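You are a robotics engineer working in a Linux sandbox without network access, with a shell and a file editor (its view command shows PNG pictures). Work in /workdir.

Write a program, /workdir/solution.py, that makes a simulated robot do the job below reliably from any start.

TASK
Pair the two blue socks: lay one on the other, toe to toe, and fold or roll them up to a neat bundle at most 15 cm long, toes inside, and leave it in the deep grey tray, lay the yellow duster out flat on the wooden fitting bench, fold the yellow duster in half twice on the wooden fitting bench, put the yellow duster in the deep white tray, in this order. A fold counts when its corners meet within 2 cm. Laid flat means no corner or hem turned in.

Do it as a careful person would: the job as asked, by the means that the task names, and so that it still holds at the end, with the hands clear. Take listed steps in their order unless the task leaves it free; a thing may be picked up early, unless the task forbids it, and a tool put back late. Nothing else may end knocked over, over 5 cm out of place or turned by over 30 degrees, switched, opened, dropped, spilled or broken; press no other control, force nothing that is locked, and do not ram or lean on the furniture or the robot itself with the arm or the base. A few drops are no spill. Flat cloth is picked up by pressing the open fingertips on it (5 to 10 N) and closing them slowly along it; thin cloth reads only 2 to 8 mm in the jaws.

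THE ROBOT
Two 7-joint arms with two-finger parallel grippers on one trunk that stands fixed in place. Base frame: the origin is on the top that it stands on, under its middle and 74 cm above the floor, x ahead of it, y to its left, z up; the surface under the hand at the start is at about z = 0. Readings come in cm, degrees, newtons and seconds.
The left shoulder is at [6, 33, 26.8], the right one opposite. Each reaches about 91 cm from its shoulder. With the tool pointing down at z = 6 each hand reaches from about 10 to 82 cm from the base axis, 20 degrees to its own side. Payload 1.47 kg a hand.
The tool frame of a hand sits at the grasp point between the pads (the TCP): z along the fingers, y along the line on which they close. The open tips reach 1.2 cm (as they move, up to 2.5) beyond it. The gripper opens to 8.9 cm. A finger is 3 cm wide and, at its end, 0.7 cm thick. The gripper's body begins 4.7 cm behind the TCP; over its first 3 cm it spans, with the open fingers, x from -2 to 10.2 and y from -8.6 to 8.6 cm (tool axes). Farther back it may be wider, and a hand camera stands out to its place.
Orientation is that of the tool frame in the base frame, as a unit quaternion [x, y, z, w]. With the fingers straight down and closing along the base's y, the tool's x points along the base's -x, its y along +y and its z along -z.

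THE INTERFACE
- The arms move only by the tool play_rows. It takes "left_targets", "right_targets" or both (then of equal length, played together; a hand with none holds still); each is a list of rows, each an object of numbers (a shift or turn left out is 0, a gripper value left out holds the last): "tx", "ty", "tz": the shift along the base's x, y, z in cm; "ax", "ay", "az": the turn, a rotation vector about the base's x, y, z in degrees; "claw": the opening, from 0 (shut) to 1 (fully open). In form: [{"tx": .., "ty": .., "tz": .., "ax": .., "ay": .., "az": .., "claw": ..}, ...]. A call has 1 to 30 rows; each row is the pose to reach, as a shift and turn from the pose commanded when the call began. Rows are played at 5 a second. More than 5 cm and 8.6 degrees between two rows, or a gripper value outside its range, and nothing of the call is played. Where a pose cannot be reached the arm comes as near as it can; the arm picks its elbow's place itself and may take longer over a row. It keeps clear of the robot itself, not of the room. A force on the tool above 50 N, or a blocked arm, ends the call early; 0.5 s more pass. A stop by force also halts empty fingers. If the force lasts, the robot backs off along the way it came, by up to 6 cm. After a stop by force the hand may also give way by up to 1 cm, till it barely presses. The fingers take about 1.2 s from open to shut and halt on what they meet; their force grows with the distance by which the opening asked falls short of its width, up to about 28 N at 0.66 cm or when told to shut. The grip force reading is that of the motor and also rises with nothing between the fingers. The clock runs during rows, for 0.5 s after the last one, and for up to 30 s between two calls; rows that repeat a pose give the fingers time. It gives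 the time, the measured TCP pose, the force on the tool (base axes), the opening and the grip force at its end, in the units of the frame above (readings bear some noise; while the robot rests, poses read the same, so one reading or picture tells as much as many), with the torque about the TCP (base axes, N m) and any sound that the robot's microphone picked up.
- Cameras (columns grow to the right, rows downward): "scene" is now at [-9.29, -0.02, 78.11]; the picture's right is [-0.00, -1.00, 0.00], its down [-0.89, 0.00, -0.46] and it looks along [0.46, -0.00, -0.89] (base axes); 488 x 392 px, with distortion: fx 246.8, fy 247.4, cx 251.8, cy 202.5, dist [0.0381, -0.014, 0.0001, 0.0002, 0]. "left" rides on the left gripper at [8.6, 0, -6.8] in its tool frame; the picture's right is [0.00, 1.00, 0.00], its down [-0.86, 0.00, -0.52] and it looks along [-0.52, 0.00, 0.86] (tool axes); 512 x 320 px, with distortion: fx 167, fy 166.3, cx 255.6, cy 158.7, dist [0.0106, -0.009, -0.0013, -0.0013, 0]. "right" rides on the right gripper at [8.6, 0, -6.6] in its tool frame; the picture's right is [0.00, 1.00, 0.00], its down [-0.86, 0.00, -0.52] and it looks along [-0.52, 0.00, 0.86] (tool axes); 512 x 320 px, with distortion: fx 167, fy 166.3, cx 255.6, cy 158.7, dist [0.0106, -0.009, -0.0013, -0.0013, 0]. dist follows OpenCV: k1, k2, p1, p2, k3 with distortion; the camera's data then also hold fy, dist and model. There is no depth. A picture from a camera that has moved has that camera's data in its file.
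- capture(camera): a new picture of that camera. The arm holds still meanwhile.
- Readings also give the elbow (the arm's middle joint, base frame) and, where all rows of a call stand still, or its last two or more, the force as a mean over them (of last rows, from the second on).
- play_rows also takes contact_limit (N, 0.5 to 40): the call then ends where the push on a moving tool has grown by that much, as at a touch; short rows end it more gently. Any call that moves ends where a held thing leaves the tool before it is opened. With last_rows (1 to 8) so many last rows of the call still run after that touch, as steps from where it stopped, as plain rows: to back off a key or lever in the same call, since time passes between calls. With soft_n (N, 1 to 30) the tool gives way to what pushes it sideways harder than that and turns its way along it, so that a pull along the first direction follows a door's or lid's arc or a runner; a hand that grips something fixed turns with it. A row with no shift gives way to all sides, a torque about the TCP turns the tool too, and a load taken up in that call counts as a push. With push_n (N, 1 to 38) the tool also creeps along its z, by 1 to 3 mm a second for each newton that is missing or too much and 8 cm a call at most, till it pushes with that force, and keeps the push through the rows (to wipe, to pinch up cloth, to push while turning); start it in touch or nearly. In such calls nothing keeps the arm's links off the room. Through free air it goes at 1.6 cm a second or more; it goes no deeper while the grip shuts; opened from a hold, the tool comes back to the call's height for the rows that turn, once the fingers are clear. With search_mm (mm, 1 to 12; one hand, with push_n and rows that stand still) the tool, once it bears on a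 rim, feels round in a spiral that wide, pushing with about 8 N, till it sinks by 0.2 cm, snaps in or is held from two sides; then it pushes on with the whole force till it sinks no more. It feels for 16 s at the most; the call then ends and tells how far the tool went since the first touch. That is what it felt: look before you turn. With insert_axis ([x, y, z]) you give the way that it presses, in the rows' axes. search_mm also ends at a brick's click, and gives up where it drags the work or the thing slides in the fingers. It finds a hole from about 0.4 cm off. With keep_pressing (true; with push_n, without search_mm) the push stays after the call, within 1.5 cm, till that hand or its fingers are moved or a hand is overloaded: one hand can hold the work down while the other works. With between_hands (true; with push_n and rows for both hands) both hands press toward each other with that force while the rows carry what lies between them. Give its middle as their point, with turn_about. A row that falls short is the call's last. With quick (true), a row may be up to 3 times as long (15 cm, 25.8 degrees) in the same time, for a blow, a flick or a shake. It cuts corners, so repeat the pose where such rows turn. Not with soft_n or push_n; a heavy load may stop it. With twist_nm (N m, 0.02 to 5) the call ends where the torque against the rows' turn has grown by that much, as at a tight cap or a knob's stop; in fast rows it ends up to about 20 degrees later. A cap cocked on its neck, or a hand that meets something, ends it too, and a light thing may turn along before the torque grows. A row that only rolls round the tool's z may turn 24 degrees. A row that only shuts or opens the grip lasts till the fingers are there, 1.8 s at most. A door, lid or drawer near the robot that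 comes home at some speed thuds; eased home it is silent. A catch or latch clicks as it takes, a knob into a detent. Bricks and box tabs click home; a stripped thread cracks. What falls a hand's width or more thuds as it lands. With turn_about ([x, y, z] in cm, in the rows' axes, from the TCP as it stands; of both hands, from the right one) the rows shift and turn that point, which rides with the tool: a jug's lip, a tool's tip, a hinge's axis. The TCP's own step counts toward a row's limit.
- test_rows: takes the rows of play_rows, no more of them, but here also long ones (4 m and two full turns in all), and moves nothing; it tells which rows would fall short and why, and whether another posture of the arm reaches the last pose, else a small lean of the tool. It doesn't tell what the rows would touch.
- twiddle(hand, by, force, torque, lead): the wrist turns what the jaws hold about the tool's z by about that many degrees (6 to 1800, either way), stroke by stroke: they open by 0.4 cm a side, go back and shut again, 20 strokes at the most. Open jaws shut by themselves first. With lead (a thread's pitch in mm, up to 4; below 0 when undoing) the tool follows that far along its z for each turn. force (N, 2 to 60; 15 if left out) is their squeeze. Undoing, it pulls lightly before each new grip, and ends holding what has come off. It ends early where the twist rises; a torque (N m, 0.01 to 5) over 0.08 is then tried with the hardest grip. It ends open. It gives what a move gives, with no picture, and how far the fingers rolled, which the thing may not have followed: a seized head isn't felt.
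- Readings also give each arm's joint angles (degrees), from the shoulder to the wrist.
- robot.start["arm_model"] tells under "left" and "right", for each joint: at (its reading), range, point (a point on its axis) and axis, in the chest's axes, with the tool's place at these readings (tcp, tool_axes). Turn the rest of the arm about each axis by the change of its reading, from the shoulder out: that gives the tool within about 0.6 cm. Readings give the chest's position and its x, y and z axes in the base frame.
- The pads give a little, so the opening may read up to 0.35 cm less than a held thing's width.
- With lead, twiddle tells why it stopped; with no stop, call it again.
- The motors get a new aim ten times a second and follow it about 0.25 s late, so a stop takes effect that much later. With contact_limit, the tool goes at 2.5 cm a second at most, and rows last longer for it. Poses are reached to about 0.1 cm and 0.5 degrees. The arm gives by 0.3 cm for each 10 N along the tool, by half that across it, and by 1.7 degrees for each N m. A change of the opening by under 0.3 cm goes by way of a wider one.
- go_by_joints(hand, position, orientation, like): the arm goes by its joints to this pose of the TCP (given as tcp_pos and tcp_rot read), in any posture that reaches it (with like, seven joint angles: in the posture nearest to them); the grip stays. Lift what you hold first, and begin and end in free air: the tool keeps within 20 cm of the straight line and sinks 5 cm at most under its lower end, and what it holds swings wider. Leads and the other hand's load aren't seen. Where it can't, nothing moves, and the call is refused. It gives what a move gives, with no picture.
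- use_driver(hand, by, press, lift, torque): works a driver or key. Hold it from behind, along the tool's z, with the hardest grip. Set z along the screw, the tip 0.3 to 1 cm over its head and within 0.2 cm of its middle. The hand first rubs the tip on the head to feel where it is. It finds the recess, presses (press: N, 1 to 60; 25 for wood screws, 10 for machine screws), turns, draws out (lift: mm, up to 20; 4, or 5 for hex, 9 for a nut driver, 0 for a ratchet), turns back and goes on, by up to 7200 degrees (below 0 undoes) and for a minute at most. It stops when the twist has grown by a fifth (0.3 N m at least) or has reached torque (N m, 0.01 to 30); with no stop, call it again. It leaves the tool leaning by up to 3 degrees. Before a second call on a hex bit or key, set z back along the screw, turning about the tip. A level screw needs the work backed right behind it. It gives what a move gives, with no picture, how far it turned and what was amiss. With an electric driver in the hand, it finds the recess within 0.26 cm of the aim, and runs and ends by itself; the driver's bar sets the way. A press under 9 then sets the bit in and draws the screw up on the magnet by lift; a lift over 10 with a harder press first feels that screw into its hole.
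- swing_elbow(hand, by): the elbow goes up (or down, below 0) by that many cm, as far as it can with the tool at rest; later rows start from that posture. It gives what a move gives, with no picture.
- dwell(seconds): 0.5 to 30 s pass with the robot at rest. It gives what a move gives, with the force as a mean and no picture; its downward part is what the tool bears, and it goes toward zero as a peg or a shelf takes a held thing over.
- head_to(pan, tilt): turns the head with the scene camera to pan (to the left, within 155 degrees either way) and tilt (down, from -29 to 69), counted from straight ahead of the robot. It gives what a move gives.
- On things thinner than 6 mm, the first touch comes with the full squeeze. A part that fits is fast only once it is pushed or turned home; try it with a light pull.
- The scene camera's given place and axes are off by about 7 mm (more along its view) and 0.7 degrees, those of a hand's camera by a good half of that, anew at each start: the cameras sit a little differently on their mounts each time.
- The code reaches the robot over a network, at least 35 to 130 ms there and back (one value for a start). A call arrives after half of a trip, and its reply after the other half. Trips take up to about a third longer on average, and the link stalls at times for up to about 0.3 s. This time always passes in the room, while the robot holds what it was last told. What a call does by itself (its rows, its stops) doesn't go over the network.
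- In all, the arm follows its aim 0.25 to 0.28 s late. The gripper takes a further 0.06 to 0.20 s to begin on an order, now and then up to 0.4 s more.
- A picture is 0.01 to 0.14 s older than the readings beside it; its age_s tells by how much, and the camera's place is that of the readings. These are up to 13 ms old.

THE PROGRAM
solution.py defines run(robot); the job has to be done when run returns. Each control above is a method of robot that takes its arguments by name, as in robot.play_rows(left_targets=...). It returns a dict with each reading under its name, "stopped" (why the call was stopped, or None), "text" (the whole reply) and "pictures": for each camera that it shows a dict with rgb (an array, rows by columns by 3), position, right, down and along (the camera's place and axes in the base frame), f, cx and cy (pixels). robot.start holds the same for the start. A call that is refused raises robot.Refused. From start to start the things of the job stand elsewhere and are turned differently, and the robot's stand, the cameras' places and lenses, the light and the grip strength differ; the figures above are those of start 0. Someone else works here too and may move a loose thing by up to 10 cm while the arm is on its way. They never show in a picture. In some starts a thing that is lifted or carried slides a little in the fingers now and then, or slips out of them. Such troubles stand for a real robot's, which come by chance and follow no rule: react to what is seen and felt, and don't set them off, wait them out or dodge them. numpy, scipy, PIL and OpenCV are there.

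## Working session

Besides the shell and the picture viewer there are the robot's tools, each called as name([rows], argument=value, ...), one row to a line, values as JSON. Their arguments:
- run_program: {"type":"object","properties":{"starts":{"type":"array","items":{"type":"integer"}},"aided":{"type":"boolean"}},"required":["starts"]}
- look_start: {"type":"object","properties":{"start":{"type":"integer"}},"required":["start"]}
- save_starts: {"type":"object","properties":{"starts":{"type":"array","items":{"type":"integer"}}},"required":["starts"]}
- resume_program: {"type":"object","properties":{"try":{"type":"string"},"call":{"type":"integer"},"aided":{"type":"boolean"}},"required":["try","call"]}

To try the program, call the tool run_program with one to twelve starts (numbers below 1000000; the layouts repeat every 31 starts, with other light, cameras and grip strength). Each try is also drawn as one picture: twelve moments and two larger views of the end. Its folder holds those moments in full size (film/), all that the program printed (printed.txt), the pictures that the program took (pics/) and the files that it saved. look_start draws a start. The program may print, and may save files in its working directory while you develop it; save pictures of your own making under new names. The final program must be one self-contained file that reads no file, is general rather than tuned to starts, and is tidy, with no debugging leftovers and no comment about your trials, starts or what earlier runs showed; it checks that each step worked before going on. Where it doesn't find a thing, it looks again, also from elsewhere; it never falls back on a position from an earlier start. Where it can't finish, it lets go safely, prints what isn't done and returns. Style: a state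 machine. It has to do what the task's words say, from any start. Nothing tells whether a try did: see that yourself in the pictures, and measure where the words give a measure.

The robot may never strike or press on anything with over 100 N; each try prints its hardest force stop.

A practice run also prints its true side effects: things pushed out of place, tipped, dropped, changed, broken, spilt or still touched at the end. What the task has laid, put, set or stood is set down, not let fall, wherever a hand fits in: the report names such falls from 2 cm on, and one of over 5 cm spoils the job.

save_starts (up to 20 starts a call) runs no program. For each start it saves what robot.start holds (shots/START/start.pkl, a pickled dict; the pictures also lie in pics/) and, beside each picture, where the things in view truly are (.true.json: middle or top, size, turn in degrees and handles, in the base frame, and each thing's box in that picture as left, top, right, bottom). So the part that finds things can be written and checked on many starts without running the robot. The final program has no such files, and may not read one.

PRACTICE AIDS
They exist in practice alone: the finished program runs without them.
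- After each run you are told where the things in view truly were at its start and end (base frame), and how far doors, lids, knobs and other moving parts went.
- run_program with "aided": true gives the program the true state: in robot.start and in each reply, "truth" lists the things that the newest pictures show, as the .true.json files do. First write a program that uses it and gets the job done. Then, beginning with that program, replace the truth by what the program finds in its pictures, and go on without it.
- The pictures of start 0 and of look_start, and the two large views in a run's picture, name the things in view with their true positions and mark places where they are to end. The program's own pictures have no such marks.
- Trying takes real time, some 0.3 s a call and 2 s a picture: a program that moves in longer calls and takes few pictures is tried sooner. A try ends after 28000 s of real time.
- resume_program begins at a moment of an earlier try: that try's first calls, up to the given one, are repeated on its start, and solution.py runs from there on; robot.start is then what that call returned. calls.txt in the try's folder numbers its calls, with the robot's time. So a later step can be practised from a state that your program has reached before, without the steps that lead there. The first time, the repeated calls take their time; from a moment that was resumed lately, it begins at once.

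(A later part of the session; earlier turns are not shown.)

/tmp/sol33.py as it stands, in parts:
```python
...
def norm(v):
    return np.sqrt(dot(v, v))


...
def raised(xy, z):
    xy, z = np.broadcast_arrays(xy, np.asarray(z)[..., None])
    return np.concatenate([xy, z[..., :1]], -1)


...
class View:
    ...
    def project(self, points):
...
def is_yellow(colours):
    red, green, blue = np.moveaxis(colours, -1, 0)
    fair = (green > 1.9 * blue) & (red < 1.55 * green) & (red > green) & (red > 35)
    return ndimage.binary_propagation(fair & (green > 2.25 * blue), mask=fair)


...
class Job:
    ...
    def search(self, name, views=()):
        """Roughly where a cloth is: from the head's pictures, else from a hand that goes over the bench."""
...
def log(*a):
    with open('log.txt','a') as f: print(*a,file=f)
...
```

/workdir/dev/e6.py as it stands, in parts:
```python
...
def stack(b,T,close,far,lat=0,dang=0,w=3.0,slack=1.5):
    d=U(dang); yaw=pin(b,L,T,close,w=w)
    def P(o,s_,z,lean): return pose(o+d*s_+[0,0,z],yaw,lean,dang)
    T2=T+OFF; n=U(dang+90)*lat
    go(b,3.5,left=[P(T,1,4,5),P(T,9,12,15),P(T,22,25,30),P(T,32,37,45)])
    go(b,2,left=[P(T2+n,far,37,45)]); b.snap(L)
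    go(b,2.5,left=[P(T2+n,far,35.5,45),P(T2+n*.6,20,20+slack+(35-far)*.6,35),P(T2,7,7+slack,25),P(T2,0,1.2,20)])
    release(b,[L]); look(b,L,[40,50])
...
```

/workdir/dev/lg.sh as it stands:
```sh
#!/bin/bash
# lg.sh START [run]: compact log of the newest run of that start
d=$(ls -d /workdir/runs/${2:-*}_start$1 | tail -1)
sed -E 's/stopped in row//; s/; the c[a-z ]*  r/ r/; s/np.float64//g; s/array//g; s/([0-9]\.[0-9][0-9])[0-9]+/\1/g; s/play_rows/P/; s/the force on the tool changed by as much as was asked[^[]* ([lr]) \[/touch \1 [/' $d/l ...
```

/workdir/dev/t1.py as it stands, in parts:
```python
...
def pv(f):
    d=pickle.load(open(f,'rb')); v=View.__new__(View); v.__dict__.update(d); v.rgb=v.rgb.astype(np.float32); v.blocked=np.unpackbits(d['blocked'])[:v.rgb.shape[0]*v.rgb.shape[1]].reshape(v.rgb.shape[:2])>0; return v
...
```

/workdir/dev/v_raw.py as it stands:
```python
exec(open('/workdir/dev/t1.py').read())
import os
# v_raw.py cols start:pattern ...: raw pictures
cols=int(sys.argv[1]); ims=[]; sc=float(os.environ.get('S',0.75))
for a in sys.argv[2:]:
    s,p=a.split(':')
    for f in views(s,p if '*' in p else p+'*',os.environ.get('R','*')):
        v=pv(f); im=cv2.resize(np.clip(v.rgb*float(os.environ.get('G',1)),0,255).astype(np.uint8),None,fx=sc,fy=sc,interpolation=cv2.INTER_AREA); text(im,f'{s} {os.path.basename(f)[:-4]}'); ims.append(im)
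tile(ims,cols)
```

View /workdir/view/a.png

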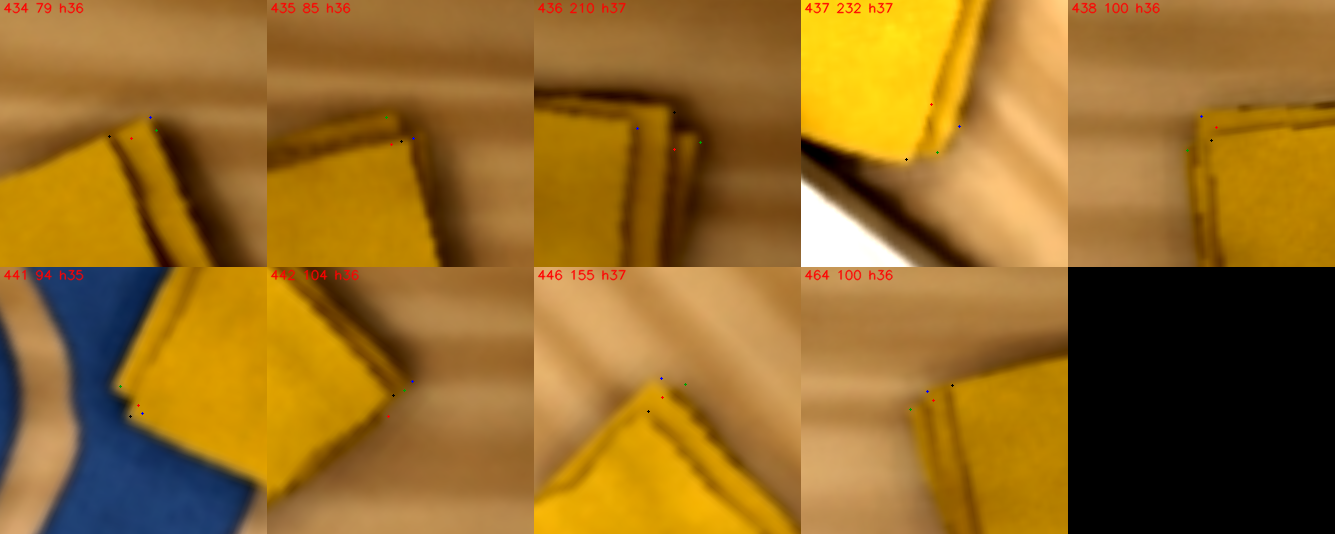

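```bash
cd /workdir; cat > dev/folds.py <<'EOF'
import sys,glob,re,ast,numpy as np
np.set_printoptions(precision=1,suppress=True,linewidth=200)
def blocks(d):
    out=[]
    for b in open(d+'/log.txt').read().split('\n== ')[1:]:
        T=[np.array(ast.literal_eval(m)) for m in re.findall(r'T yell (\[\[.*\]\])',b)]
        out.append((b.split('\n')[0].strip(),T,b))
    return out
def cases(run):
    for d in sorted(glob.glob(f'/workdir/runs/{run}_start*')):
        try: B=blocks(d)
        except Exception: continue
        var=re.search(r'VAR (.*)',open(d+'/log.txt').read()); names=[b[0] for b in B]
        for i,n in enumerate(names):
            if n=='fold_in_quarter' and i+1<len(B) and B[i+1][1] and B[i][1] and 'SETBACK' not in B[i][2]:
                h=[k for k in range(i) if names[k]=='fold_in_half']
                if not h or not B[h[-1]][1]: continue
                c0,c1,c2=B[h[-1]][1][0],B[i][1][0],B[i+1][1][-1]
                mv=np.linalg.norm(c1[:,:2]-c0[:,:2],axis=1)>10; mv2=np.linalg.norm(c2[:,:2]-c1[:,:2],axis=1)>10
                try: o=[np.nonzero(k)[0][0] for k in(~mv&~mv2,mv&~mv2,mv&mv2,~mv&mv2)]
                except IndexError: continue
                u=c0[o[0],:2]-c0[o[3],:2]; v=c0[o[0],:2]-c0[o[1],:2]; kind='S' if np.hypot(*v)>np.hypot(*u) else 'L'
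                A=np.array([u/np.hypot(*u),v/np.hypot(*v)]).T
                yield d,kind,o,A,c0,c1,c2,(var.group(1) if var else ''),B,i
if __name__=='__main__':
  for run in sys.argv[1:]:
    for d,kind,o,A,c0,c1,c2,var,B,i in cases(run):
        P=lambda c:(c[o,:2]-c[o[0],:2])@A; p1,p2=P(c1),P(c2); m=np.linalg.norm(p2[:,None]-p2,axis=-1).max(); f=lambda a:' '.join('%4.1f'%x for x in a)
        rel=re.search(r"'REL': (\d)",var)
        print(d[14:17],d.split('start')[1],kind,'R'+(rel.group(1) if rel else '0'),'L1mv',f((c1[o[0],:2]-c0[o[0],:2])@A),'|',f((c2[o[0],:2]-c1[o[0],:2])@A),'F1',f(p1[1]),f((p1[2]-p1[3])*[-1,1]),'| F2 u',f(p2[1:,0]),'v',f(p2[1:,1]),'z4 %.1f m %.1f'%(c2[o[3],2],m))
EOF
python dev/folds.py 028 029 030 031 033
```

```text
028 0 S R0 L1mv  0.4 -1.3 | -0.3  0.1 F1 -0.2  0.3 -0.2  0.4 | F2 u -0.3  0.7 -3.5 v  0.5 -0.3 -1.6 z4 2.1 m 4.4
028 1 S R0 L1mv -0.3 -0.7 |  0.1  0.0 F1  0.6  0.4 -0.8  0.9 | F2 u  0.6  0.7 -1.6 v  0.3  0.1 -0.7 z4 3.3 m 2.4
028 10 S R0 L1mv  0.5 -1.5 |  0.0  0.0 F1 -0.9  1.1  0.2 -1.0 | F2 u -1.0 -0.3 -3.5 v  1.3  0.6  0.0 z4 2.2 m 3.5
028 13 S R0 L1mv  0.3 -1.0 |  1.6 -1.9 F1 -0.3  0.4 -0.2  0.3 | F2 u -0.2  0.7 -1.0 v  0.4 -0.7 -0.5 z4 2.2 m 1.7
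028 15 S R0 L1mv  1.1 -2.8 | -0.2 -0.1 F1 -1.9  3.5  0.6 -1.0 | F2 u -1.8  1.0 -2.5 v  3.7  1.6  2.8 z4 2.1 m 4.1
028 2 S R0 L1mv  0.1 -0.6 | -1.5 -0.1 F1 -0.0 -0.4 -0.5  0.9 | F2 u  0.0  0.6 -0.9 v  0.2  0.1 -0.7 z4 2.2 m 1.7
028 20 S R0 L1mv  0.4 -1.2 | -0.1  0.1 F1 -0.1  0.1 -0.9  0.6 | F2 u  0.1 -0.4 -1.6 v  0.3  0.6 -0.1 z4 2.2 m 1.7
028 20 L R0 L1mv  0.0 -1.3 | -0.2  0.1 F1 -0.3  1.0 -0.6  0.2 | F2 u -0.4  0.9 -2.8 v  1.1  0.0  0.4 z4 2.3 m 3.7
028 24 L R0 L1mv  0.0 -1.2 |  0.1 -0.0 F1 -0.6  0.4 -0.8 -0.2 | F2 u -0.5  1.0 -0.1 v  0.4 -0.5  0.0 z4 2.1 m 1.7
028 3 S R0 L1mv  0.2 -0.8 |  0.0 -0.1 F1 -0.1  0.6 -0.6  0.3 | F2 u -0.1  1.0 -0.6 v  0.6  0.6  0.6 z4 2.2 m 1.6
028 8 S R0 L1mv  0.3 -1.3 | -0.2  0.0 F1 -0.5  0.9  0.1  0.0 | F2 u -0.6 -0.5 -3.1 v  1.1  1.0 -0.8 z4 3.9 m 3.2
028 8 L R0 L1mv  0.6 -1.4 | -0.1 -0.1 F1 -0.6  2.2  0.2  0.5 | F2 u -0.6  0.3 -2.1 v  2.1  1.8  1.4 z4 2.2 m 2.5
029 1 L R0 L1mv  0.0  0.4 |  0.0  0.1 F1  0.8  0.4 -1.1  0.7 | F2 u  0.9  1.4  0.7 v  0.5  1.0 -0.0 z4 2.2 m 1.7
029 19 S R0 L1mv -0.1 -0.4 |  0.5  0.4 F1  0.3  0.7 -1.0  0.8 | F2 u  0.2  0.3 -1.0 v  1.1  0.3 -0.2 z4 2.4 m 1.8
030 372 S R0 L1mv -0.0  0.3 | -0.0  0.1 F1  1.5 -0.0 -1.3  1.9 | F2 u  1.6  1.9  0.9 v  0.0  0.4 -1.5 z4 2.4 m 2.1
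030 373 L R0 L1mv  0.1  0.3 |  0.0  0.1 F1  0.1 -1.2 -0.9 -1.0 | F2 u  0.2  1.2 -0.0 v -1.0 -1.6 -0.4 z4 1.6 m 1.9
030 376 S R0 L1mv  0.0  0.1 |  0.1 -0.0 F1  0.6 -0.4 -0.6 -0.4 | F2 u  0.5  1.9  0.0 v -0.2 -0.5  0.2 z4 2.4 m 2.0
030 379 L R0 L1mv -0.1  0.2 | -0.1 -0.1 F1  0.4 -1.2 -0.8 -0.4 | F2 u  0.4  1.2 -0.5 v -1.1 -1.5 -0.9 z4 2.4 m 1.9
030 380 S R0 L1mv  0.3  0.5 | -0.3  0.0 F1  0.7 -0.2 -0.9 -0.2 | F2 u  0.7  2.4  0.8 v -0.1 -1.3 -0.9 z4 2.2 m 2.8
030 380 L R0 L1mv -0.0  0.3 |  0.1  0.0 F1  0.8 -0.9 -0.4 -1.0 | F2 u  0.9  2.3  0.9 v -0.8 -0.9  0.2 z4 2.1 m 2.5
030 381 S R0 L1mv  0.0  0.1 | -0.1 -0.1 F1  1.1 -0.8 -1.2  0.3 | F2 u  1.1  2.4  1.0 v -0.6 -0.5 -1.4 z4 2.2 m 2.4
030 383 S R0 L1mv  0.0  0.2 | -0.4 -0.0 F1  0.4 -0.5 -0.6 -0.8 | F2 u  0.5  3.2  0.1 v -0.2 -2.1 -0.6 z4 2.4 m 3.8
030 383 L R0 L1mv  0.0  0.0 |  0.2  0.0 F1  0.9 -1.1 -1.2  0.1 | F2 u  0.9  1.2  0.6 v -1.1  0.2 -0.3 z4 2.4 m 1.4
030 386 S R0 L1mv  0.2  0.5 | -0.3 -0.1 F1  0.0  0.1 -0.1 -0.5 | F2 u  0.1  1.4 -0.7 v  0.2 -1.1 -1.0 z4 2.5 m 2.1
030 387 S R0 L1mv  0.1  0.1 |  0.1  0.0 F1  0.5 -0.4 -0.4 -0.1 | F2 u  0.6  1.6  0.2 v -0.4 -0.6 -0.5 z4 2.0 m 1.7
030 387 S R0 L1mv  0.1  0.0 | -0.5  0.1 F1  0.8 -0.3 -1.3  0.0 | F2 u  0.8  2.1  0.7 v -0.3 -1.0 -1.0 z4 2.2 m 2.3
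030 391 L R0 L1mv  0.0 -0.3 |  0.0  0.0 F1 -0.4 -0.0 -0.6 -1.0 | F2 u -0.4  0.8 -2.6 v  0.2 -0.0  0.1 z4 5.3 m 3.4
030 392 S R0 L1mv -0.2  0.2 | -0.3  0.0 F1  0.7 -0.6 -1.2  0.9 | F2 u  0.9  2.1  0.9 v -0.2 -0.9 -1.7 z4 2.2 m 2.3
030 392 S R0 L1mv  0.1  0.3 | -0.3  0.1 F1  0.7 -0.3 -0.8  0.4 | F2 u  0.8  1.4 -0.3 v -0.3 -0.9 -1.4 z4 2.4 m 1.8
030 402 S R0 L1mv  0.0  0.2 | -0.4 -0.1 F1  0.3 -0.3 -1.4 -0.1 | F2 u  0.3  1.9  0.8 v -0.2 -1.0 -1.0 z4 1.9 m 2.1
031 404 L R0 L1mv  0.0  2.7 | -0.3 -0.1 F1  0.9 -1.1 -1.2 -0.5 | F2 u  0.9  0.8 -4.4 v -1.1 -0.4 -0.7 z4 5.1 m 5.4
031 407 S R0 L1mv  1.3  1.3 |  0.1 -0.1 F1  0.6 -0.6 -0.7 -1.1 | F2 u  0.6  1.5  0.1 v -0.5 -1.2 -0.4 z4 2.2 m 2.0
031 410 L R0 L1mv -2.3  4.2 |  0.0  0.0 F1  1.6 -1.5 -1.8  0.4 | F2 u  1.7  0.8 -0.1 v -1.3 -0.7 -0.9 z4 2.0 m 2.1
031 412 S R0 L1mv  1.2 -0.6 | -0.2  0.1 F1  0.7  0.2 -0.8  0.6 | F2 u  0.6  2.0 -0.0 v  0.4 -0.9 -0.9 z4 2.2 m 2.2
031 414 S R0 L1mv -0.0  0.1 | -0.1  0.1 F1  1.0  0.0 -1.1  0.3 | F2 u  1.1  1.3  0.3 v -0.0  0.2 -0.3 z4 2.8 m 1.3
031 417 S R0 L1mv  0.2  1.7 | -0.5  0.1 F1  1.0 -0.5 -1.0  0.1 | F2 u  1.0  2.4  0.8 v -0.3 -1.7 -2.1 z4 2.1 m 2.9
031 418 S R0 L1mv -0.2  0.6 | -0.1  0.1 F1  0.9  0.2 -0.8  1.0 | F2 u  0.9  2.1 -0.0 v  0.4 -1.1 -1.6 z4 2.6 m 2.4
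031 422 S R0 L1mv  0.1  0.3 |  0.0  0.0 F1  0.9  0.0 -0.6  0.7 | F2 u  0.9  1.5 -0.2 v  0.3 -1.3 -1.5 z4 2.3 m 2.1
031 423 S R0 L1mv  1.3 -0.3 | -0.2  0.1 F1  0.6  0.2 -0.9  0.6 | F2 u  0.6  0.6 -1.1 v  0.2 -0.8 -1.2 z4 2.5 m 2.2
031 433 S R0 L1mv -1.2  0.7 | -0.6  0.2 F1  1.2  0.1 -1.2  2.0 | F2 u  1.2  0.9 -4.7 v  0.2  0.9 -1.6 z4 3.8 m 6.2
033 434 S R1 L1mv -0.0  0.5 | -0.6 -0.1 F1  1.1 -0.3 -1.1  0.1 | F2 u  1.1  0.8 -1.2 v -0.2  0.2  0.0 z4 2.5 m 2.3
033 435 L R2 L1mv  0.0  0.3 |  0.0  0.0 F1  1.1 -0.0 -1.7  0.8 | F2 u  1.1 -0.2 -0.4 v -0.0  0.8  0.0 z4 2.7 m 1.6
033 436 S R1 L1mv  0.1  0.3 | -0.5 -0.1 F1  1.0  0.2 -1.5  0.8 | F2 u  1.0 -0.6 -2.1 v  0.3  1.2  0.3 z4 2.5 m 3.0
033 437 S R1 L1mv  0.0  0.4 | -0.1 -0.3 F1  1.1  0.8 -1.4  0.7 | F2 u  1.2  0.3 -1.2 v  0.8  2.1  2.3 z4 1.6 m 2.9
033 438 S R1 L1mv -0.1 -0.0 |  0.0 -0.5 F1  1.2 -1.0 -1.7  1.5 | F2 u  1.2  0.5 -0.1 v -1.2  0.3 -1.0 z4 2.1 m 1.7
033 441 L R1 L1mv  0.4  0.2 |  0.2 -0.1 F1 -0.7 -0.0 -0.7  0.2 | F2 u -0.5  0.9 -0.4 v  0.1 -0.5  0.1 z4 2.9 m 1.6
033 442 L R2 L1mv  0.1  0.5 | -0.1  0.0 F1  1.1 -0.6 -0.9 -0.2 | F2 u  1.2  1.6  0.4 v -0.6 -0.8 -1.0 z4 2.2 m 1.8
033 446 L R1 L1mv  0.2  0.4 |  0.3  0.2 F1  0.9 -0.7 -1.4  0.5 | F2 u  1.0  0.2 -1.3 v -0.4  0.5 -0.5 z4 2.4 m 2.3
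033 464 S R2 L1mv  0.1  0.4 |  0.0 -0.1 F1  1.0 -0.4 -1.2  0.2 | F2 u  1.0 -0.1 -1.3 v -0.3  0.2 -0.0 z4 2.5 m 2.3
```

```bash
cd /workdir; W=200 dev/lg.sh 434 033 | sed -n '/== fold_in_quarter/,/== inspect_duster2/p' | sed -E 's/ E\[.*//' | grep -v like; W=200 dev/lg.sh 381 030 | sed -n '/== fold_in_quarter/,/== inspect_duster2/p' | sed -E 's/ E\[.*//' | grep -v like | head -24
```

```text
== fold_in_quarter
[59] P 1 r2 t129.9   r [24.6,-55.22,12.83] F[0.4,-0.1,0.0] w6.98 g0.1
[60] go_by_joints  r3 t132.1   l [57.29,19.12,13.52] F[-0.2,-0.3,0.0] w8.89 g0.1
[61] go_by_joints  r4 t135.1   l [20.6,58.16,12.21] F[-0.7,0.9,0.7] w8.89 g0.0
[62] go_by_joints  r3 t137.6   r [50.1,-32.6,12.91] F[0.7,-0.4,0.0] w6.98 g0.0
[63] capture  r2 t  right
     T blue [[21.9, 63.0, 0.6], [39.4, 50.2, 0.2], [59.4, 60.1, 0.3], [55.7, 66.7, 0.6]] top 1.0 open 1.0
     T blue [[21.9, 51.3, 0.6], [39.4, 38.5, 0.2], [59.4, 48.4, 0.3], [55.7, 55.0, 0.6]] top 1.0 open 1.0
     T yell [[47.0, -5.3, 0.3], [58.0, -30.6, 0.3], [58.1, -31.7, 1.3], [47.5, -6.3, 0.9]] top 1.6 open 0.53
[64] go_by_joints  r3 t139.8   r [40.96,-11.62,12.8] F[0.3,-0.4,0.0] w6.98 g0.0
[65] capture  r1 t  right
     T blue [[21.9, 63.0, 0.6], [39.4, 50.2, 0.2], [59.4, 60.1, 0.3], [55.7, 66.7, 0.6]] top 1.0 open 1.0
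     T blue [[21.9, 51.3, 0.6], [39.4, 38.5, 0.2], [59.4, 48.4, 0.3], [55.7, 55.0, 0.6]] top 1.0 open 1.0
     T yell [[47.0, -5.3, 0.3], [58.0, -30.6, 0.3], [58.1, -31.7, 1.3], [47.5, -6.3, 0.9]] top 1.6 open 0.53
[66] P 4 r3 t142.1   r [40.98,-11.25,3.68] F[-0.6,-0.2,0.0] w6.98 g0.1
[67] P 6 r6 t143.8  6 (right hand): touch r [41.0,-11.27,2.52] F[-1.0,-0.4,3.0] w7.0 g0.6
[68] P 3 r5 t144.9   r [40.96,-11.23,2.21] F[0.2,-1.9,6.0] w7.06 g2.4
[69] P 19 r28 t149.7   r [42.05,-13.44,2.85] F[-2.0,-0.4,11.9] w0.87 g23.7
HELD 0.87
[70] capture  r2 t  right
     T blue [[21.9, 63.0, 0.6], [39.4, 50.2, 0.2], [59.4, 60.1, 0.3], [55.7, 66.7, 0.6]] top 1.0 open 1.0
     T blue [[21.9, 51.3, 0.6], [39.4, 38.5, 0.2], [59.4, 48.4, 0.3], [55.7, 55.0, 0.6]] top 1.0 open 1.0
     T yell [[44.3, -7.6, 0.3], [57.9, -30.5, 0.3], [58.0, -31.6, 1.3], [45.6, -7.4, 0.7]] top 3.2 open 0.46
[71] P 14 r21 t153.2   r [48.77,-28.65,4.71] F[0.1,0.5,1.1] w0.82 g23.6
RIM 26.5
[72] P 5 r10 t154.6  4 (right hand): touch r [48.89,-28.65,4.11] F[0.2,0.3,3.6] w0.9 g23.8
PIN z1.68 F3.6
[73] capture  r2 t  right
     T blue [[21.9, 63.0, 0.6], [39.4, 50.2, 0.2], [59.4, 60.1, 0.3], [55.7, 66.7, 0.6]] top 1.0 open 1.0
     T blue [[21.9, 51.3, 0.6], [39.4, 38.5, 0.2], [59.4, 48.4, 0.3], [55.7, 55.0, 0.6]] top 1.0 open 1.0
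     T yell [[53.6, -23.1, 2.7], [57.8, -30.3, 0.3], [58.0, -31.5, 1.1], [54.3, -23.4, 3.5]] top 4.6 open 0.27
[74] P 16 r19 t158.4   r [50.29,-32.16,2.84] F[-0.3,0.8,0.6] w8.9 g0.5
[75] capture  r1 t  right
     T blue [[21.9, 63.0, 0.6], [39.4, 50.2, 0.2], [59.4, 60.1, 0.3], [55.7, 66.7, 0.6]] top 1.0 open 1.0
     T blue [[21.9, 51.3, 0.6], [39.4, 38.5, 0.2], [59.4, 48.4, 0.3], [55.7, 55.0, 0.6]] top 1.0 open 1.0
     T yell [[57.3, -29.1, 2.5], [57.7, -30.1, 0.3], [57.9, -31.2, 1.0], [58.2, -30.8, 2.3]] top 3.3 open 0.28
OPENED F [-0.3  0.8  0.6]
[76] P 6 r5 t160.3   r [50.4,-32.21,11.93] F[0.9,0.0,0.8] w8.84 g0.1
CPU 0.4
== inspect_duster2
== fold_in_quarter
[57] P 1 r2 t139.1   r [24.81,-21.52,28.17] F[-0.8,0.3,-0.4] w6.97 g0.1
[58] go_by_joints  r3 t141.0   r [35.15,-31.61,12.89] F[-0.2,-1.8,-0.1] w6.97 g0.0
[59] capture  r1 t  right
     T blue [[21.9, 63.0, 0.6], [39.4, 50.2, 0.2], [59.4, 60.1, 0.3], [55.7, 66.7, 0.6]] top 1.0 open 1.0
     T blue [[21.9, 51.3, 0.6], [39.4, 38.5, 0.2], [59.4, 48.4, 0.3], [55.7, 55.0, 0.6]] top 1.0 open 1.0
     T yell [[21.1, -9.1, 1.8], [27.4, -35.7, 1.3], [28.1, -36.8, 0.4], [20.7, -10.4, 0.3]] top 1.9 open 0.52
[60] P 4 r2 t142.6   r [35.28,-31.73,3.82] F[0.5,0.0,0.6] w6.97 g0.0
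[61] P 6 r5 t144.4  5 (right hand): touch r [35.34,-31.71,2.53] F[0.2,0.5,3.0] w7.02 g0.5
[62] P 3 r6 t145.6   r [35.34,-31.8,2.18] F[-0.1,0.8,7.2] w7.07 g2.2
[63] P 20 r23 t150.3   r [34.82,-29.52,2.86] F[0.3,-2.0,10.5] w1.01 g25.4
HELD 1.01
[64] P 14 r22 t153.8   r [30.47,-13.09,4.83] F[-0.1,-0.2,2.1] w0.94 g23.9
[65] P 8 r13 t156.2   r [30.08,-11.65,4.79] F[0.3,-0.1,-0.4] w4.03 g0.1
[66] P 5 r6 t157.9   r [30.15,-11.78,13.66] F[0.1,-0.8,-0.8] w4.03 g0.2
CPU 0.2
== inspect_duster2
```

```bash
cd /workdir; cat > dev/folds2.py <<'EOF'
exec(open('/workdir/dev/folds.py').read().split("if __name__")[0])
rows=[]
for run in sys.argv[1:]:
    for d,kind,o,A,c0,c1,c2,var,B,i in cases(run):
        L=B[i][2].split('\n'); k=[j for j,l in enumerate(L) if l.startswith('HELD')][0]
        pos=lambda l:np.array(ast.literal_eval(re.search(r' [lr] (\[[^\]]*\])',l).group(1)))
        held=pos(L[k-1]); rel=pos([l for l in L[k:] if 'play_rows' in l][0]); f=lambda a:' '.join('%5.1f'%x for x in a)
        R=re.search(r"'REL': (\d)",var); R=int(R.group(1)) if R else 0
        s=(c1[o,:2]-held[:2])@A; e=(c2[o,:2]-rel[:2])@A; t=(c1[o,:2]-rel[:2])@A
        land=np.c_[e[2:,0]+s[2:,0],e[2:,1]-s[2:,1]]     # landing minus the mirrored place, L3 and L4
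        aim=np.array([-s[3,0]-t[0,0],s[3,1]-t[0,1]])      # mirrored L4 minus L1
        w=float(L[k].split()[1]); hand=re.search(r' ([lr]) \[',L[k-1]).group(1)
        if c2[o[3],2]>3.5: continue
        rows.append((kind,R,*land.ravel(),*aim,*s[3],w))
        print(d[14:17],d.split('start')[1],kind,R,hand,'w%.2f'%w,'L4 from grip',f(s[3]),'aim',f(aim),'land L3',f(land[0]),'L4',f(land[1]),'L1 moved',f(e[0]-t[0]))
for kind in 'SL':
  for R in((0,),(1,2)):
    a=np.array([r[2:] for r in rows if r[0]==kind and r[1] in R])
    if len(a): print(kind,R,len(a),'mean',a.mean(0).round(2).tolist(),'sd',a.std(0).round(2).tolist())
EOF
python dev/folds2.py 030 031 033
```

```text
030 372 S 0 r w1.12 L4 from grip  -4.9   6.5 aim   0.4  -0.7 land L3   2.7  -0.7 L4   0.5  -0.6 L1 moved  -0.0   0.1
030 373 L 0 l w1.18 L4 from grip  -5.2   8.2 aim  -0.7  -0.1 land L3   2.8  -0.4 L4   0.7  -0.2 L1 moved   0.0   0.1
030 376 S 0 r w1.73 L4 from grip  -5.4   8.8 aim  -0.5   0.8 land L3   3.1  -1.0 L4   0.6  -0.7 L1 moved   0.1  -0.0
030 379 L 0 r w1.16 L4 from grip  -5.1   7.6 aim  -1.1  -0.8 land L3   3.0  -0.3 L4   0.5  -0.2 L1 moved  -0.1  -0.1
030 380 S 0 r w0.89 L4 from grip  -5.4   8.7 aim  -0.1   0.4 land L3   3.1  -1.4 L4   0.6  -1.3 L1 moved  -0.3   0.0
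030 380 L 0 r w1.11 L4 from grip  -5.1   8.3 aim  -0.2   0.4 land L3   3.1  -0.3 L4   1.2  -0.2 L1 moved   0.1   0.0
030 381 S 0 r w1.01 L4 from grip  -5.2   8.6 aim   0.0  -0.0 land L3   3.5  -0.9 L4   0.8  -1.5 L1 moved  -0.1  -0.1
030 383 S 0 r w0.94 L4 from grip  -5.0   8.7 aim  -1.0   0.4 land L3   4.3  -1.7 L4   0.7  -1.0 L1 moved  -0.4  -0.0
030 383 L 0 r w1.16 L4 from grip  -5.2   7.8 aim  -0.2  -0.0 land L3   2.8   0.1 L4   1.1  -0.3 L1 moved   0.2   0.0
030 386 S 0 r w0.89 L4 from grip  -4.3   8.0 aim  -2.2  -0.4 land L3   3.4  -0.4 L4   1.2  -0.8 L1 moved  -0.3  -0.1
030 387 S 0 r w0.77 L4 from grip  -5.0   8.1 aim  -0.5  -0.4 land L3   2.5  -0.1 L4   0.8   0.0 L1 moved   0.1   0.0
030 387 S 0 r w0.87 L4 from grip  -5.3   8.5 aim  -0.7  -0.1 land L3   3.6  -0.8 L4   0.9  -0.8 L1 moved  -0.5   0.1
030 392 S 0 r w1.56 L4 from grip  -5.2   7.7 aim  -0.3  -0.9 land L3   3.3  -0.9 L4   0.9  -0.8 L1 moved  -0.3   0.0
030 392 S 0 r w0.88 L4 from grip  -5.0   7.5 aim  -0.7  -0.8 land L3   2.5  -0.5 L4   0.0  -0.5 L1 moved  -0.3   0.1
030 402 S 0 r w0.96 L4 from grip  -4.9   8.1 aim  -0.9  -0.2 land L3   3.8  -0.8 L4   1.3  -0.8 L1 moved  -0.4  -0.1
031 407 S 0 r w1.44 L4 from grip  -4.9   9.1 aim  -1.0   1.2 land L3   3.4  -1.4 L4   1.2  -1.7 L1 moved   0.1  -0.1
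031 410 L 0 r w0.92 L4 from grip  -6.4   7.0 aim   2.3  -1.8 land L3   0.3   0.7 L4  -2.4   0.9 L1 moved   0.0   0.0
031 412 S 0 r w1.25 L4 from grip  -4.8   5.7 aim  -1.6   0.4 land L3   4.3  -1.8 L4   1.4  -1.2 L1 moved  -0.2   0.1
031 414 S 0 r w0.94 L4 from grip  -5.3   5.4 aim  -0.5  -0.5 land L3   2.7   0.4 L4   0.7   0.3 L1 moved  -0.1   0.1
031 417 S 0 l w0.89 L4 from grip  -5.6   4.5 aim  -0.2  -1.5 land L3   3.1  -0.1 L4   0.5  -0.4 L1 moved  -0.5   0.1
031 418 S 0 r w1.07 L4 from grip  -5.8   3.0 aim   0.4  -1.3 land L3   2.4  -0.8 L4  -0.5  -0.2 L1 moved  -0.1   0.1
031 422 S 0 r w0.92 L4 from grip  -4.7   3.0 aim  -1.2  -0.6 land L3   3.4  -1.4 L4   1.0  -0.9 L1 moved   0.0   0.0
031 423 S 0 r w0.93 L4 from grip  -5.1   3.4 aim  -1.5  -0.2 land L3   2.8  -1.1 L4   0.2  -0.9 L1 moved  -0.2   0.1
033 434 S 1 r w0.87 L4 from grip  -5.7   7.7 aim   0.5  -0.2 land L3   0.9   0.2 L4  -2.2   0.1 L1 moved  -0.6  -0.1
033 435 L 2 l w1.03 L4 from grip  -5.5   7.7 aim   0.1  -0.2 land L3   1.4   0.1 L4  -0.6   0.2 L1 moved   0.0   0.0
033 436 S 1 l w1.04 L4 from grip  -4.9   7.3 aim  -1.0  -0.0 land L3   1.4   0.4 L4  -1.6   0.3 L1 moved  -0.5  -0.1
033 437 S 1 l w0.91 L4 from grip  -5.5   7.6 aim   0.4   0.6 land L3   1.3   0.4 L4  -1.7   1.4 L1 moved  -0.1  -0.3
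033 438 S 1 r w1.13 L4 from grip  -5.4   8.1 aim  -0.5  -0.7 land L3   2.7  -1.0 L4   0.4  -0.8 L1 moved   0.0  -0.5
033 441 L 1 l w1.23 L4 from grip  -4.9   7.3 aim  -1.5  -0.5 land L3   3.3  -0.4 L4   1.3   0.5 L1 moved   0.2  -0.1
033 442 L 2 r w1.04 L4 from grip  -4.8   7.8 aim  -1.0  -0.4 land L3   3.4  -0.2 L4   1.2  -0.6 L1 moved  -0.1   0.0
033 446 L 1 l w1.06 L4 from grip  -5.6   7.8 aim   0.4  -0.0 land L3   1.5   0.2 L4  -1.4  -0.3 L1 moved   0.3   0.2
033 464 S 2 r w1.21 L4 from grip  -5.0   8.0 aim  -0.9  -0.1 land L3   2.1  -0.1 L4  -0.4  -0.1 L1 moved   0.0  -0.1
S (0,) 18 mean [3.22, -0.86, 0.71, -0.78, -0.67, -0.25, -5.11, 6.84, 1.06] sd [0.55, 0.57, 0.46, 0.49, 0.67, 0.69, 0.34, 2.1, 0.26]
S (1, 2) 5 mean [1.68, -0.02, -1.09, 0.19, -0.31, -0.06, -5.31, 7.76, 1.03] sd [0.64, 0.52, 0.97, 0.71, 0.62, 0.43, 0.31, 0.3, 0.13]
L (0,) 5 mean [2.41, -0.03, 0.21, 0.0, 0.02, -0.45, -5.4, 7.79, 1.11] sd [1.04, 0.41, 1.34, 0.47, 1.19, 0.78, 0.5, 0.47, 0.1]
L (1, 2) 4 mean [2.39, -0.08, 0.14, -0.07, -0.5, -0.26, -5.2, 7.65, 1.09] sd [0.94, 0.26, 1.14, 0.42, 0.77, 0.16, 0.37, 0.23, 0.08]
```

```bash
cd /workdir; cat > dev/folds3.py <<'EOF'
exec(open('/workdir/dev/folds.py').read().split("if __name__")[0])
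for run in sys.argv[1:]:
    for d,kind,o,A,c0,c1,c2,var,B,i in cases(run):
        L=B[i][2].split('\n'); k=[j for j,l in enumerate(L) if l.startswith('HELD')][0]
        pos=lambda l:np.array(ast.literal_eval(re.search(r' [lr] (\[[^\]]*\])',l).group(1)))
        held=pos(L[k-1]); rl=[l for l in L[k:] if 'play_rows' in l][0]; rel=pos(rl); f=lambda a:' '.join('%4.1f'%x for x in a)
        T=[np.array(ast.literal_eval(m)) for m in re.findall(r'T yell (\[\[.*\]\])','\n'.join(L[k:]))]
        if len(T)<3: continue
        R=re.search(r"'REL': (\d)",var); R=int(R.group(1)) if R else 0
        P=lambda c,p,j:np.r_[(c[o[j],:2]-p[:2])@A,c[o[j],2]]
        print(d[14:17],d.split('start')[1],kind,R,'src',f(P(c1,held,3)[:2]),'held',f(P(T[0],held,3)),'|',f(P(T[0],held,2)),'goal',f(P(T[1],rel,3)),'|',f(P(T[1],rel,2)),'open',f(P(T[2],rel,3)),'|',f(P(T[2],rel,2)),'end',f(P(c2,rel,3)[:2]),'|',f(P(c2,rel,2)[:2]),'L1',f(P(c2,rel,0)[:2]),re.search(r' w([\d.]+)',rl).group(1))
EOF
python dev/folds3.py 030 031 033; diff <(sed -n '/def scoop/,/def check_hold/p;/def open_from/,/def scene/p' src_v5/c_arms.py) <(sed -n '/def scoop/,/def check_hold/p;/def open_from/,/def scene/p' src/c_arms.py); ls -la --time-style=full-iso -d src_v* runs/03[0-3]_start{372,404,434} 2>/dev/null | cut -c25-
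```

```text
033 434 S 1 src -5.7  7.7 held -4.6  4.3  0.3 | -4.3  5.6  0.7 goal -3.4  6.6  2.7 | -2.8  7.1  3.5 open  3.6  7.7  2.5 |  5.5  7.9  2.3 end  3.5  7.8 |  5.5  7.9 L1  4.7  7.7 0.82
033 435 L 2 src -5.5  7.7 held -4.1  5.3  0.3 | -3.3  7.4  3.3 goal -4.0  5.8  2.6 | -0.9  8.5  4.7 open  5.0  7.8  2.8 |  5.2  8.7  1.6 end  5.0  7.9 |  5.2  8.7 L1  5.4  7.9 0.93
033 436 S 1 src -4.9  7.3 held -4.1  4.6  0.4 | -3.4  6.2  1.0 goal -3.2  6.5  3.0 | -2.6  7.6  4.1 open  3.3  7.6  2.5 |  4.8  8.5  2.5 end  3.3  7.6 |  4.8  8.5 L1  5.4  7.3 0.83
033 437 S 1 src -5.5  7.6 held -4.5  3.8  0.3 | -4.2  6.9  2.7 goal -4.9  2.7  3.6 | -2.4  7.7  6.0 open  3.8  9.0  1.6 |  5.3  8.8  0.7 end  3.8  9.0 |  5.3  8.8 L1  5.0  6.7 0.87
033 438 S 1 src -5.4  8.1 held -4.6  5.0  0.3 | -3.4  7.5  3.5 goal -3.7  6.1  3.2 |  0.9  9.5  4.6 open  5.9  7.4  2.1 |  6.5  8.7  1.2 end  5.9  7.4 |  6.5  8.7 L1  6.0  8.4 1.05
033 441 L 1 src -4.9  7.3 held -3.8  5.1  0.3 | -3.4  6.1  0.7 goal -3.8  5.6  3.0 | -2.6  6.9  3.4 open -2.5  6.6  3.4 |  0.2  7.2  5.2 end  6.1  7.7 |  7.5  7.1 L1  6.5  7.6 1.23
033 442 L 2 src -4.8  7.8 held -3.2  5.6  0.3 | -3.0  6.7  1.4 goal -3.1  6.4  2.7 | -2.2  7.1  4.4 open  6.2  7.0  2.2 |  7.3  7.3  1.3 end  6.1  7.2 |  7.3  7.3 L1  5.7  8.1 0.89
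033 446 L 1 src -5.6  7.8 held -3.7  5.3  0.3 | -3.6  6.8  0.8 goal -3.8  5.8  2.9 | -3.0  7.3  4.0 open  4.3  7.6  2.4 |  5.8  8.5  1.6 end  4.3  7.5 |  5.8  8.5 L1  5.6  8.0 0.94
033 464 S 2 src -5.0  8.0 held -4.4  5.2  0.3 | -3.3  6.7  3.7 goal -4.5  5.5  3.3 | -2.0  7.7  5.6 open  4.6  8.0  2.6 |  5.9  8.2  1.6 end  4.6  8.0 |  5.9  8.2 L1  5.9  8.0 1.07
10c10
<         widths = [*np.linspace(flap.opening, flap.thickness, 2 + int((flap.opening - flap.thickness) / flap.pace)), *[flap.thickness] * 4]
---
>         widths = [*np.linspace(flap.opening, flap.thickness, 2 + int((flap.opening - flap.thickness) / 0.45)), *[flap.thickness] * 4]
14a15,22
> 
>     def stroke(self, hand, pin, way, top, lift=0.4):
>         """Holds cloth down with one finger while the other strokes it flat, away from there."""
>         height = self.touch({hand: pin}, top)[hand] - 0.15
>         widths = [*np.linspace(self.opening[hand], GATHER_JAWS, 14), GATHER_JAWS]
>         poses = [by_finger(pin.xy, height, -way, pin.turn, -min(np.degrees(lift / width), 7.0), width) for width in widths]
>         self.run_jaws({hand: poses}, widths)
>         self.glide({hand: [poses[-1].shifted(up=up) for up in (3.0, 9.0)]}, 2.5)
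 4096 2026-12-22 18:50:59.799161637 +0000 runs/030_start372
 4096 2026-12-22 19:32:48.211267438 +0000 runs/031_start404
 4096 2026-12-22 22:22:41.271280881 +0000 runs/033_start434
 4096 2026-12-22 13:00:50.728478807 +0000 src_v1
 4096 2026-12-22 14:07:38.694901126 +0000 src_v2
 4096 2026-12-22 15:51:52.487950224 +0000 src_v3
 4096 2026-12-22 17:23:35.643160285 +0000 src_v4
 4096 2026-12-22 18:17:14.041337751 +0000 src_v5
 4096 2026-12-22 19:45:36.278530404 +0000 src_v6
 4096 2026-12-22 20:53:59.649138976 +0000 src_v7
 4096 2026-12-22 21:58:47.727587384 +0000 src_v8
```

```bash
cd /workdir; grep -h "^R f2" runs/033_start*/log.txt; R=033 S=0.62 python dev/v_raw.py 4 '434:07[035]*quarter*' '434:079*' '436:20[035]*quarter*' '436:210*' '438:*9[0-9]*quarter*' '438:100*' '442:*9[0-9]*quarter*' '442:104*'; ls runs/033_start438/views runs/033_start442/views | grep quarter
```

```text
R f2 R1 S m2.3 u 1.1,0.8,-1.2 v -0.2,0.2,0.1 z 0.3,1.0,2.2,2.5 top 3.3 size 15.5,15.3 area 225
R f2 R2 L m1.6 u 1.1,-0.2,-0.4 v -0.0,0.8,0.0 z 0.3,0.9,1.5,2.7 top 3.4 size 16.0,14.8 area 223
R f2 R1 S m3.0 u 1.0,-0.6,-2.1 v 0.3,1.2,0.3 z 0.3,1.2,2.5,2.5 top 3.9 size 15.9,16.3 area 235
R f2 R1 S m2.8 u 1.4,0.6,-0.8 v 0.6,2.0,2.4 z 0.3,0.8,0.7,1.6 top 3.9 size 15.1,17.3 area 234
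R f2 R1 S m1.7 u 1.3,0.5,-0.0 v -1.1,0.3,-1.0 z 0.3,0.9,1.2,2.1 top 4.3 size 15.2,15.8 area 226
R f2 R1 L m1.6 u -0.5,1.0,-0.4 v 0.1,-0.5,0.1 z 0.7,1.4,1.4,2.9 top 4.1 size 15.6,14.6 area 222
R f2 R2 L m1.8 u 1.2,1.7,0.4 v -0.5,-0.7,-0.9 z 0.3,0.8,1.3,2.2 top 3.6 size 16.3,14.7 area 222
R f2 R1 L m2.3 u 0.9,0.3,-1.3 v -0.5,0.4,-0.4 z 0.3,1.3,1.6,2.4 top 4.2 size 15.9,14.5 area 221
R f2 R2 S m2.3 u 1.0,-0.0,-1.3 v -0.3,0.2,-0.0 z 0.3,0.9,1.6,2.5 top 3.8 size 15.3,15.2 area 222
084_right_fold_in_quarter.pkl
086_right_fold_in_quarter.pkl
091_right_fold_in_quarter.pkl
094_right_fold_in_quarter.pkl
096_right_fold_in_quarter.pkl
088_right_fold_in_quarter.pkl
090_right_fold_in_quarter.pkl
095_right_fold_in_quarter.pkl
097_right_fold_in_quarter.pkl
099_right_fold_in_quarter.pkl
```

View /workdir/view/a.png

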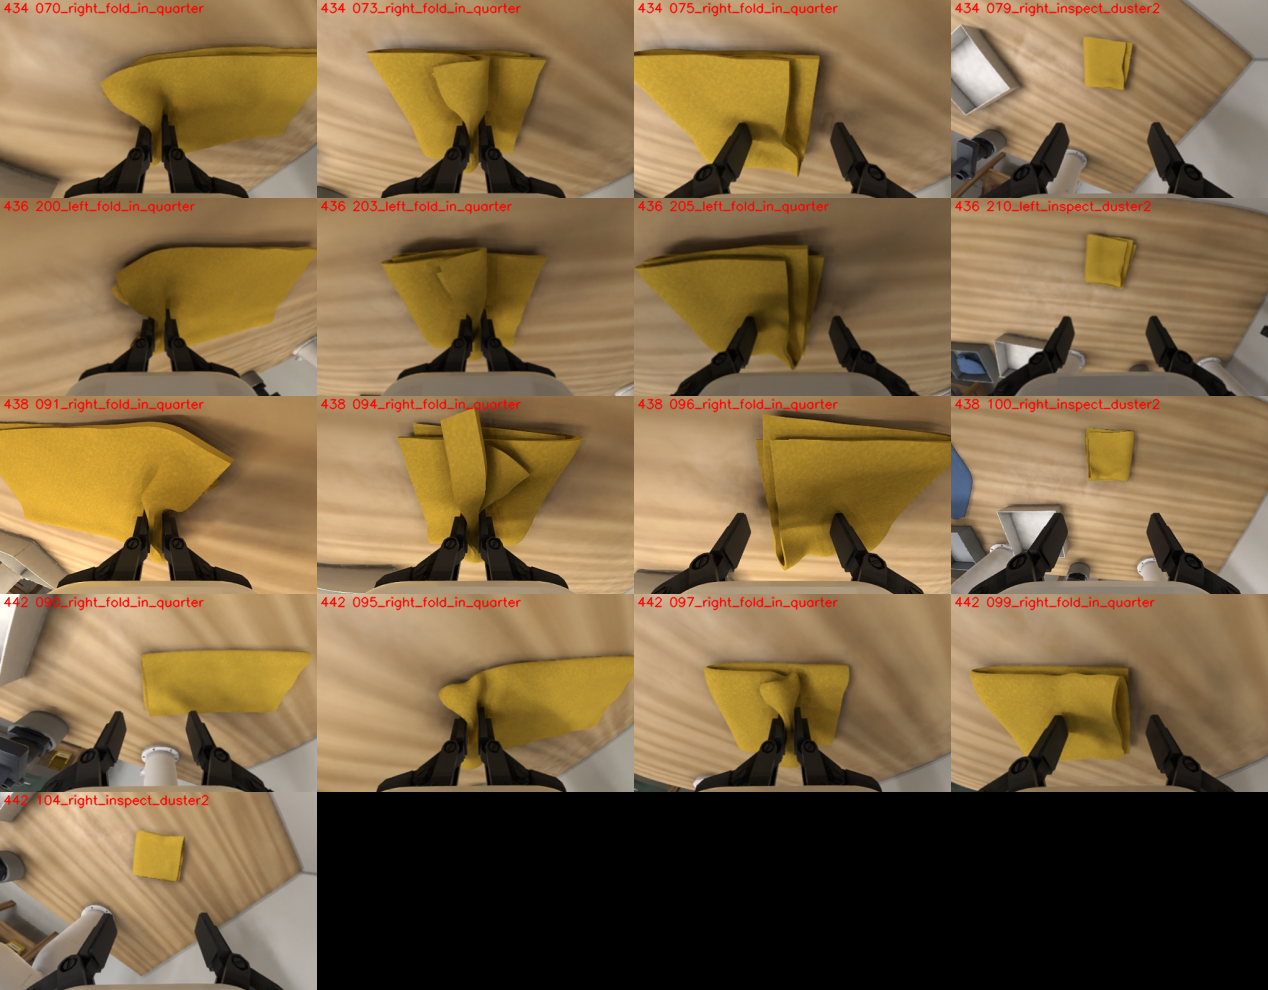

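```bash
cd /workdir; cat > dev/folds4.py <<'EOF'
exec(open('/workdir/dev/t1.py').read())
exec(open('/workdir/dev/folds.py').read().split("if __name__")[0])
import os
ims=[]
for d,kind,o,A,c0,c1,c2,var,B,i in cases(sys.argv[1]):
    L=B[i][2].split('\n'); k=[j for j,l in enumerate(L) if l.startswith('HELD')][0]
    pos=lambda l:np.array(ast.literal_eval(re.search(r' [lr] (\[[^\]]*\])',l).group(1)))
    rel=pos([l for l in L[k:] if 'play_rows' in l][0]); ns=re.findall(r'\[(\d+)\] capture','\n'.join(L[k:]))[1:3]+re.findall(r'\[(\d+)\] capture',B[i+1][2])[:1]
    out=[]
    for n in ns:
        v=pv(glob.glob(f'{d}/views/{int(n):03d}_*')[0]); a,b=np.meshgrid(np.arange(-14,10,.05),np.arange(-10,12,.05)); P=rel[:2]+np.stack([a,b],-1)@A.T
        uv=v.project(raised(P,1.6)).astype(np.float32); col=cv2.remap(v.rgb,uv[...,0],uv[...,1],cv2.INTER_LINEAR); m=is_yellow(col)
        out.append([a[0,m[np.abs(b[:,0]-y).argmin()].argmax()] for y in(5,0,-4)])
    print(d.split('start')[1],kind,np.array(out).round(1).tolist(),'L4 end',((c2[o[3],:2]-rel[:2])@A).round(1),'W',norm(c0[o[0],:2]-c0[o[3],:2]).round(1))
EOF
python dev/folds4.py 033
```

```text
434 S [[-8.5, -7.7, -7.6], [-9.2, -8.0, -7.9], [-8.8, -8.4, -8.1]] L4 end [3.5 7.8] W 27.8
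435 L [[-9.3, -8.6, -8.0], [-10.1, -9.0, -8.2], [-8.7, -8.5, -8.2]] L4 end [5.  7.9] W 28.9
436 S [[-8.9, -8.3, -7.8], [-9.9, -8.7, -8.3], [-9.0, -8.7, -8.5]] L4 end [3.3 7.6] W 27.3
437 S [[-7.9, -7.5, -7.1], [-7.9, -7.9, -7.6], [-7.9, -7.3, -6.8]] L4 end [3.8 9. ] W 26.7
438 S [[-7.3, -7.0, -6.9], [-8.2, -7.7, -8.2], [-7.7, -8.0, -7.9]] L4 end [5.9 7.4] W 27.9
441 L [[-7.9, -8.0, -7.7], [-8.9, -8.7, -8.8], [-7.3, -7.3, -7.3]] L4 end [6.1 7.7] W 27.9
442 L [[-8.4, -8.5, -8.5], [-8.4, -8.5, -8.5], [-8.7, -8.9, -8.9]] L4 end [6.1 7.2] W 29.0
446 L [[-9.6, -8.4, -7.9], [-9.9, -8.2, -8.0], [-9.3, -8.8, -8.2]] L4 end [4.3 7.5] W 29.4
464 S [[-7.8, -7.3, -7.1], [-8.5, -7.5, -7.4], [-7.8, -7.6, -7.5]] L4 end [4.6 8. ] W 27.3
```

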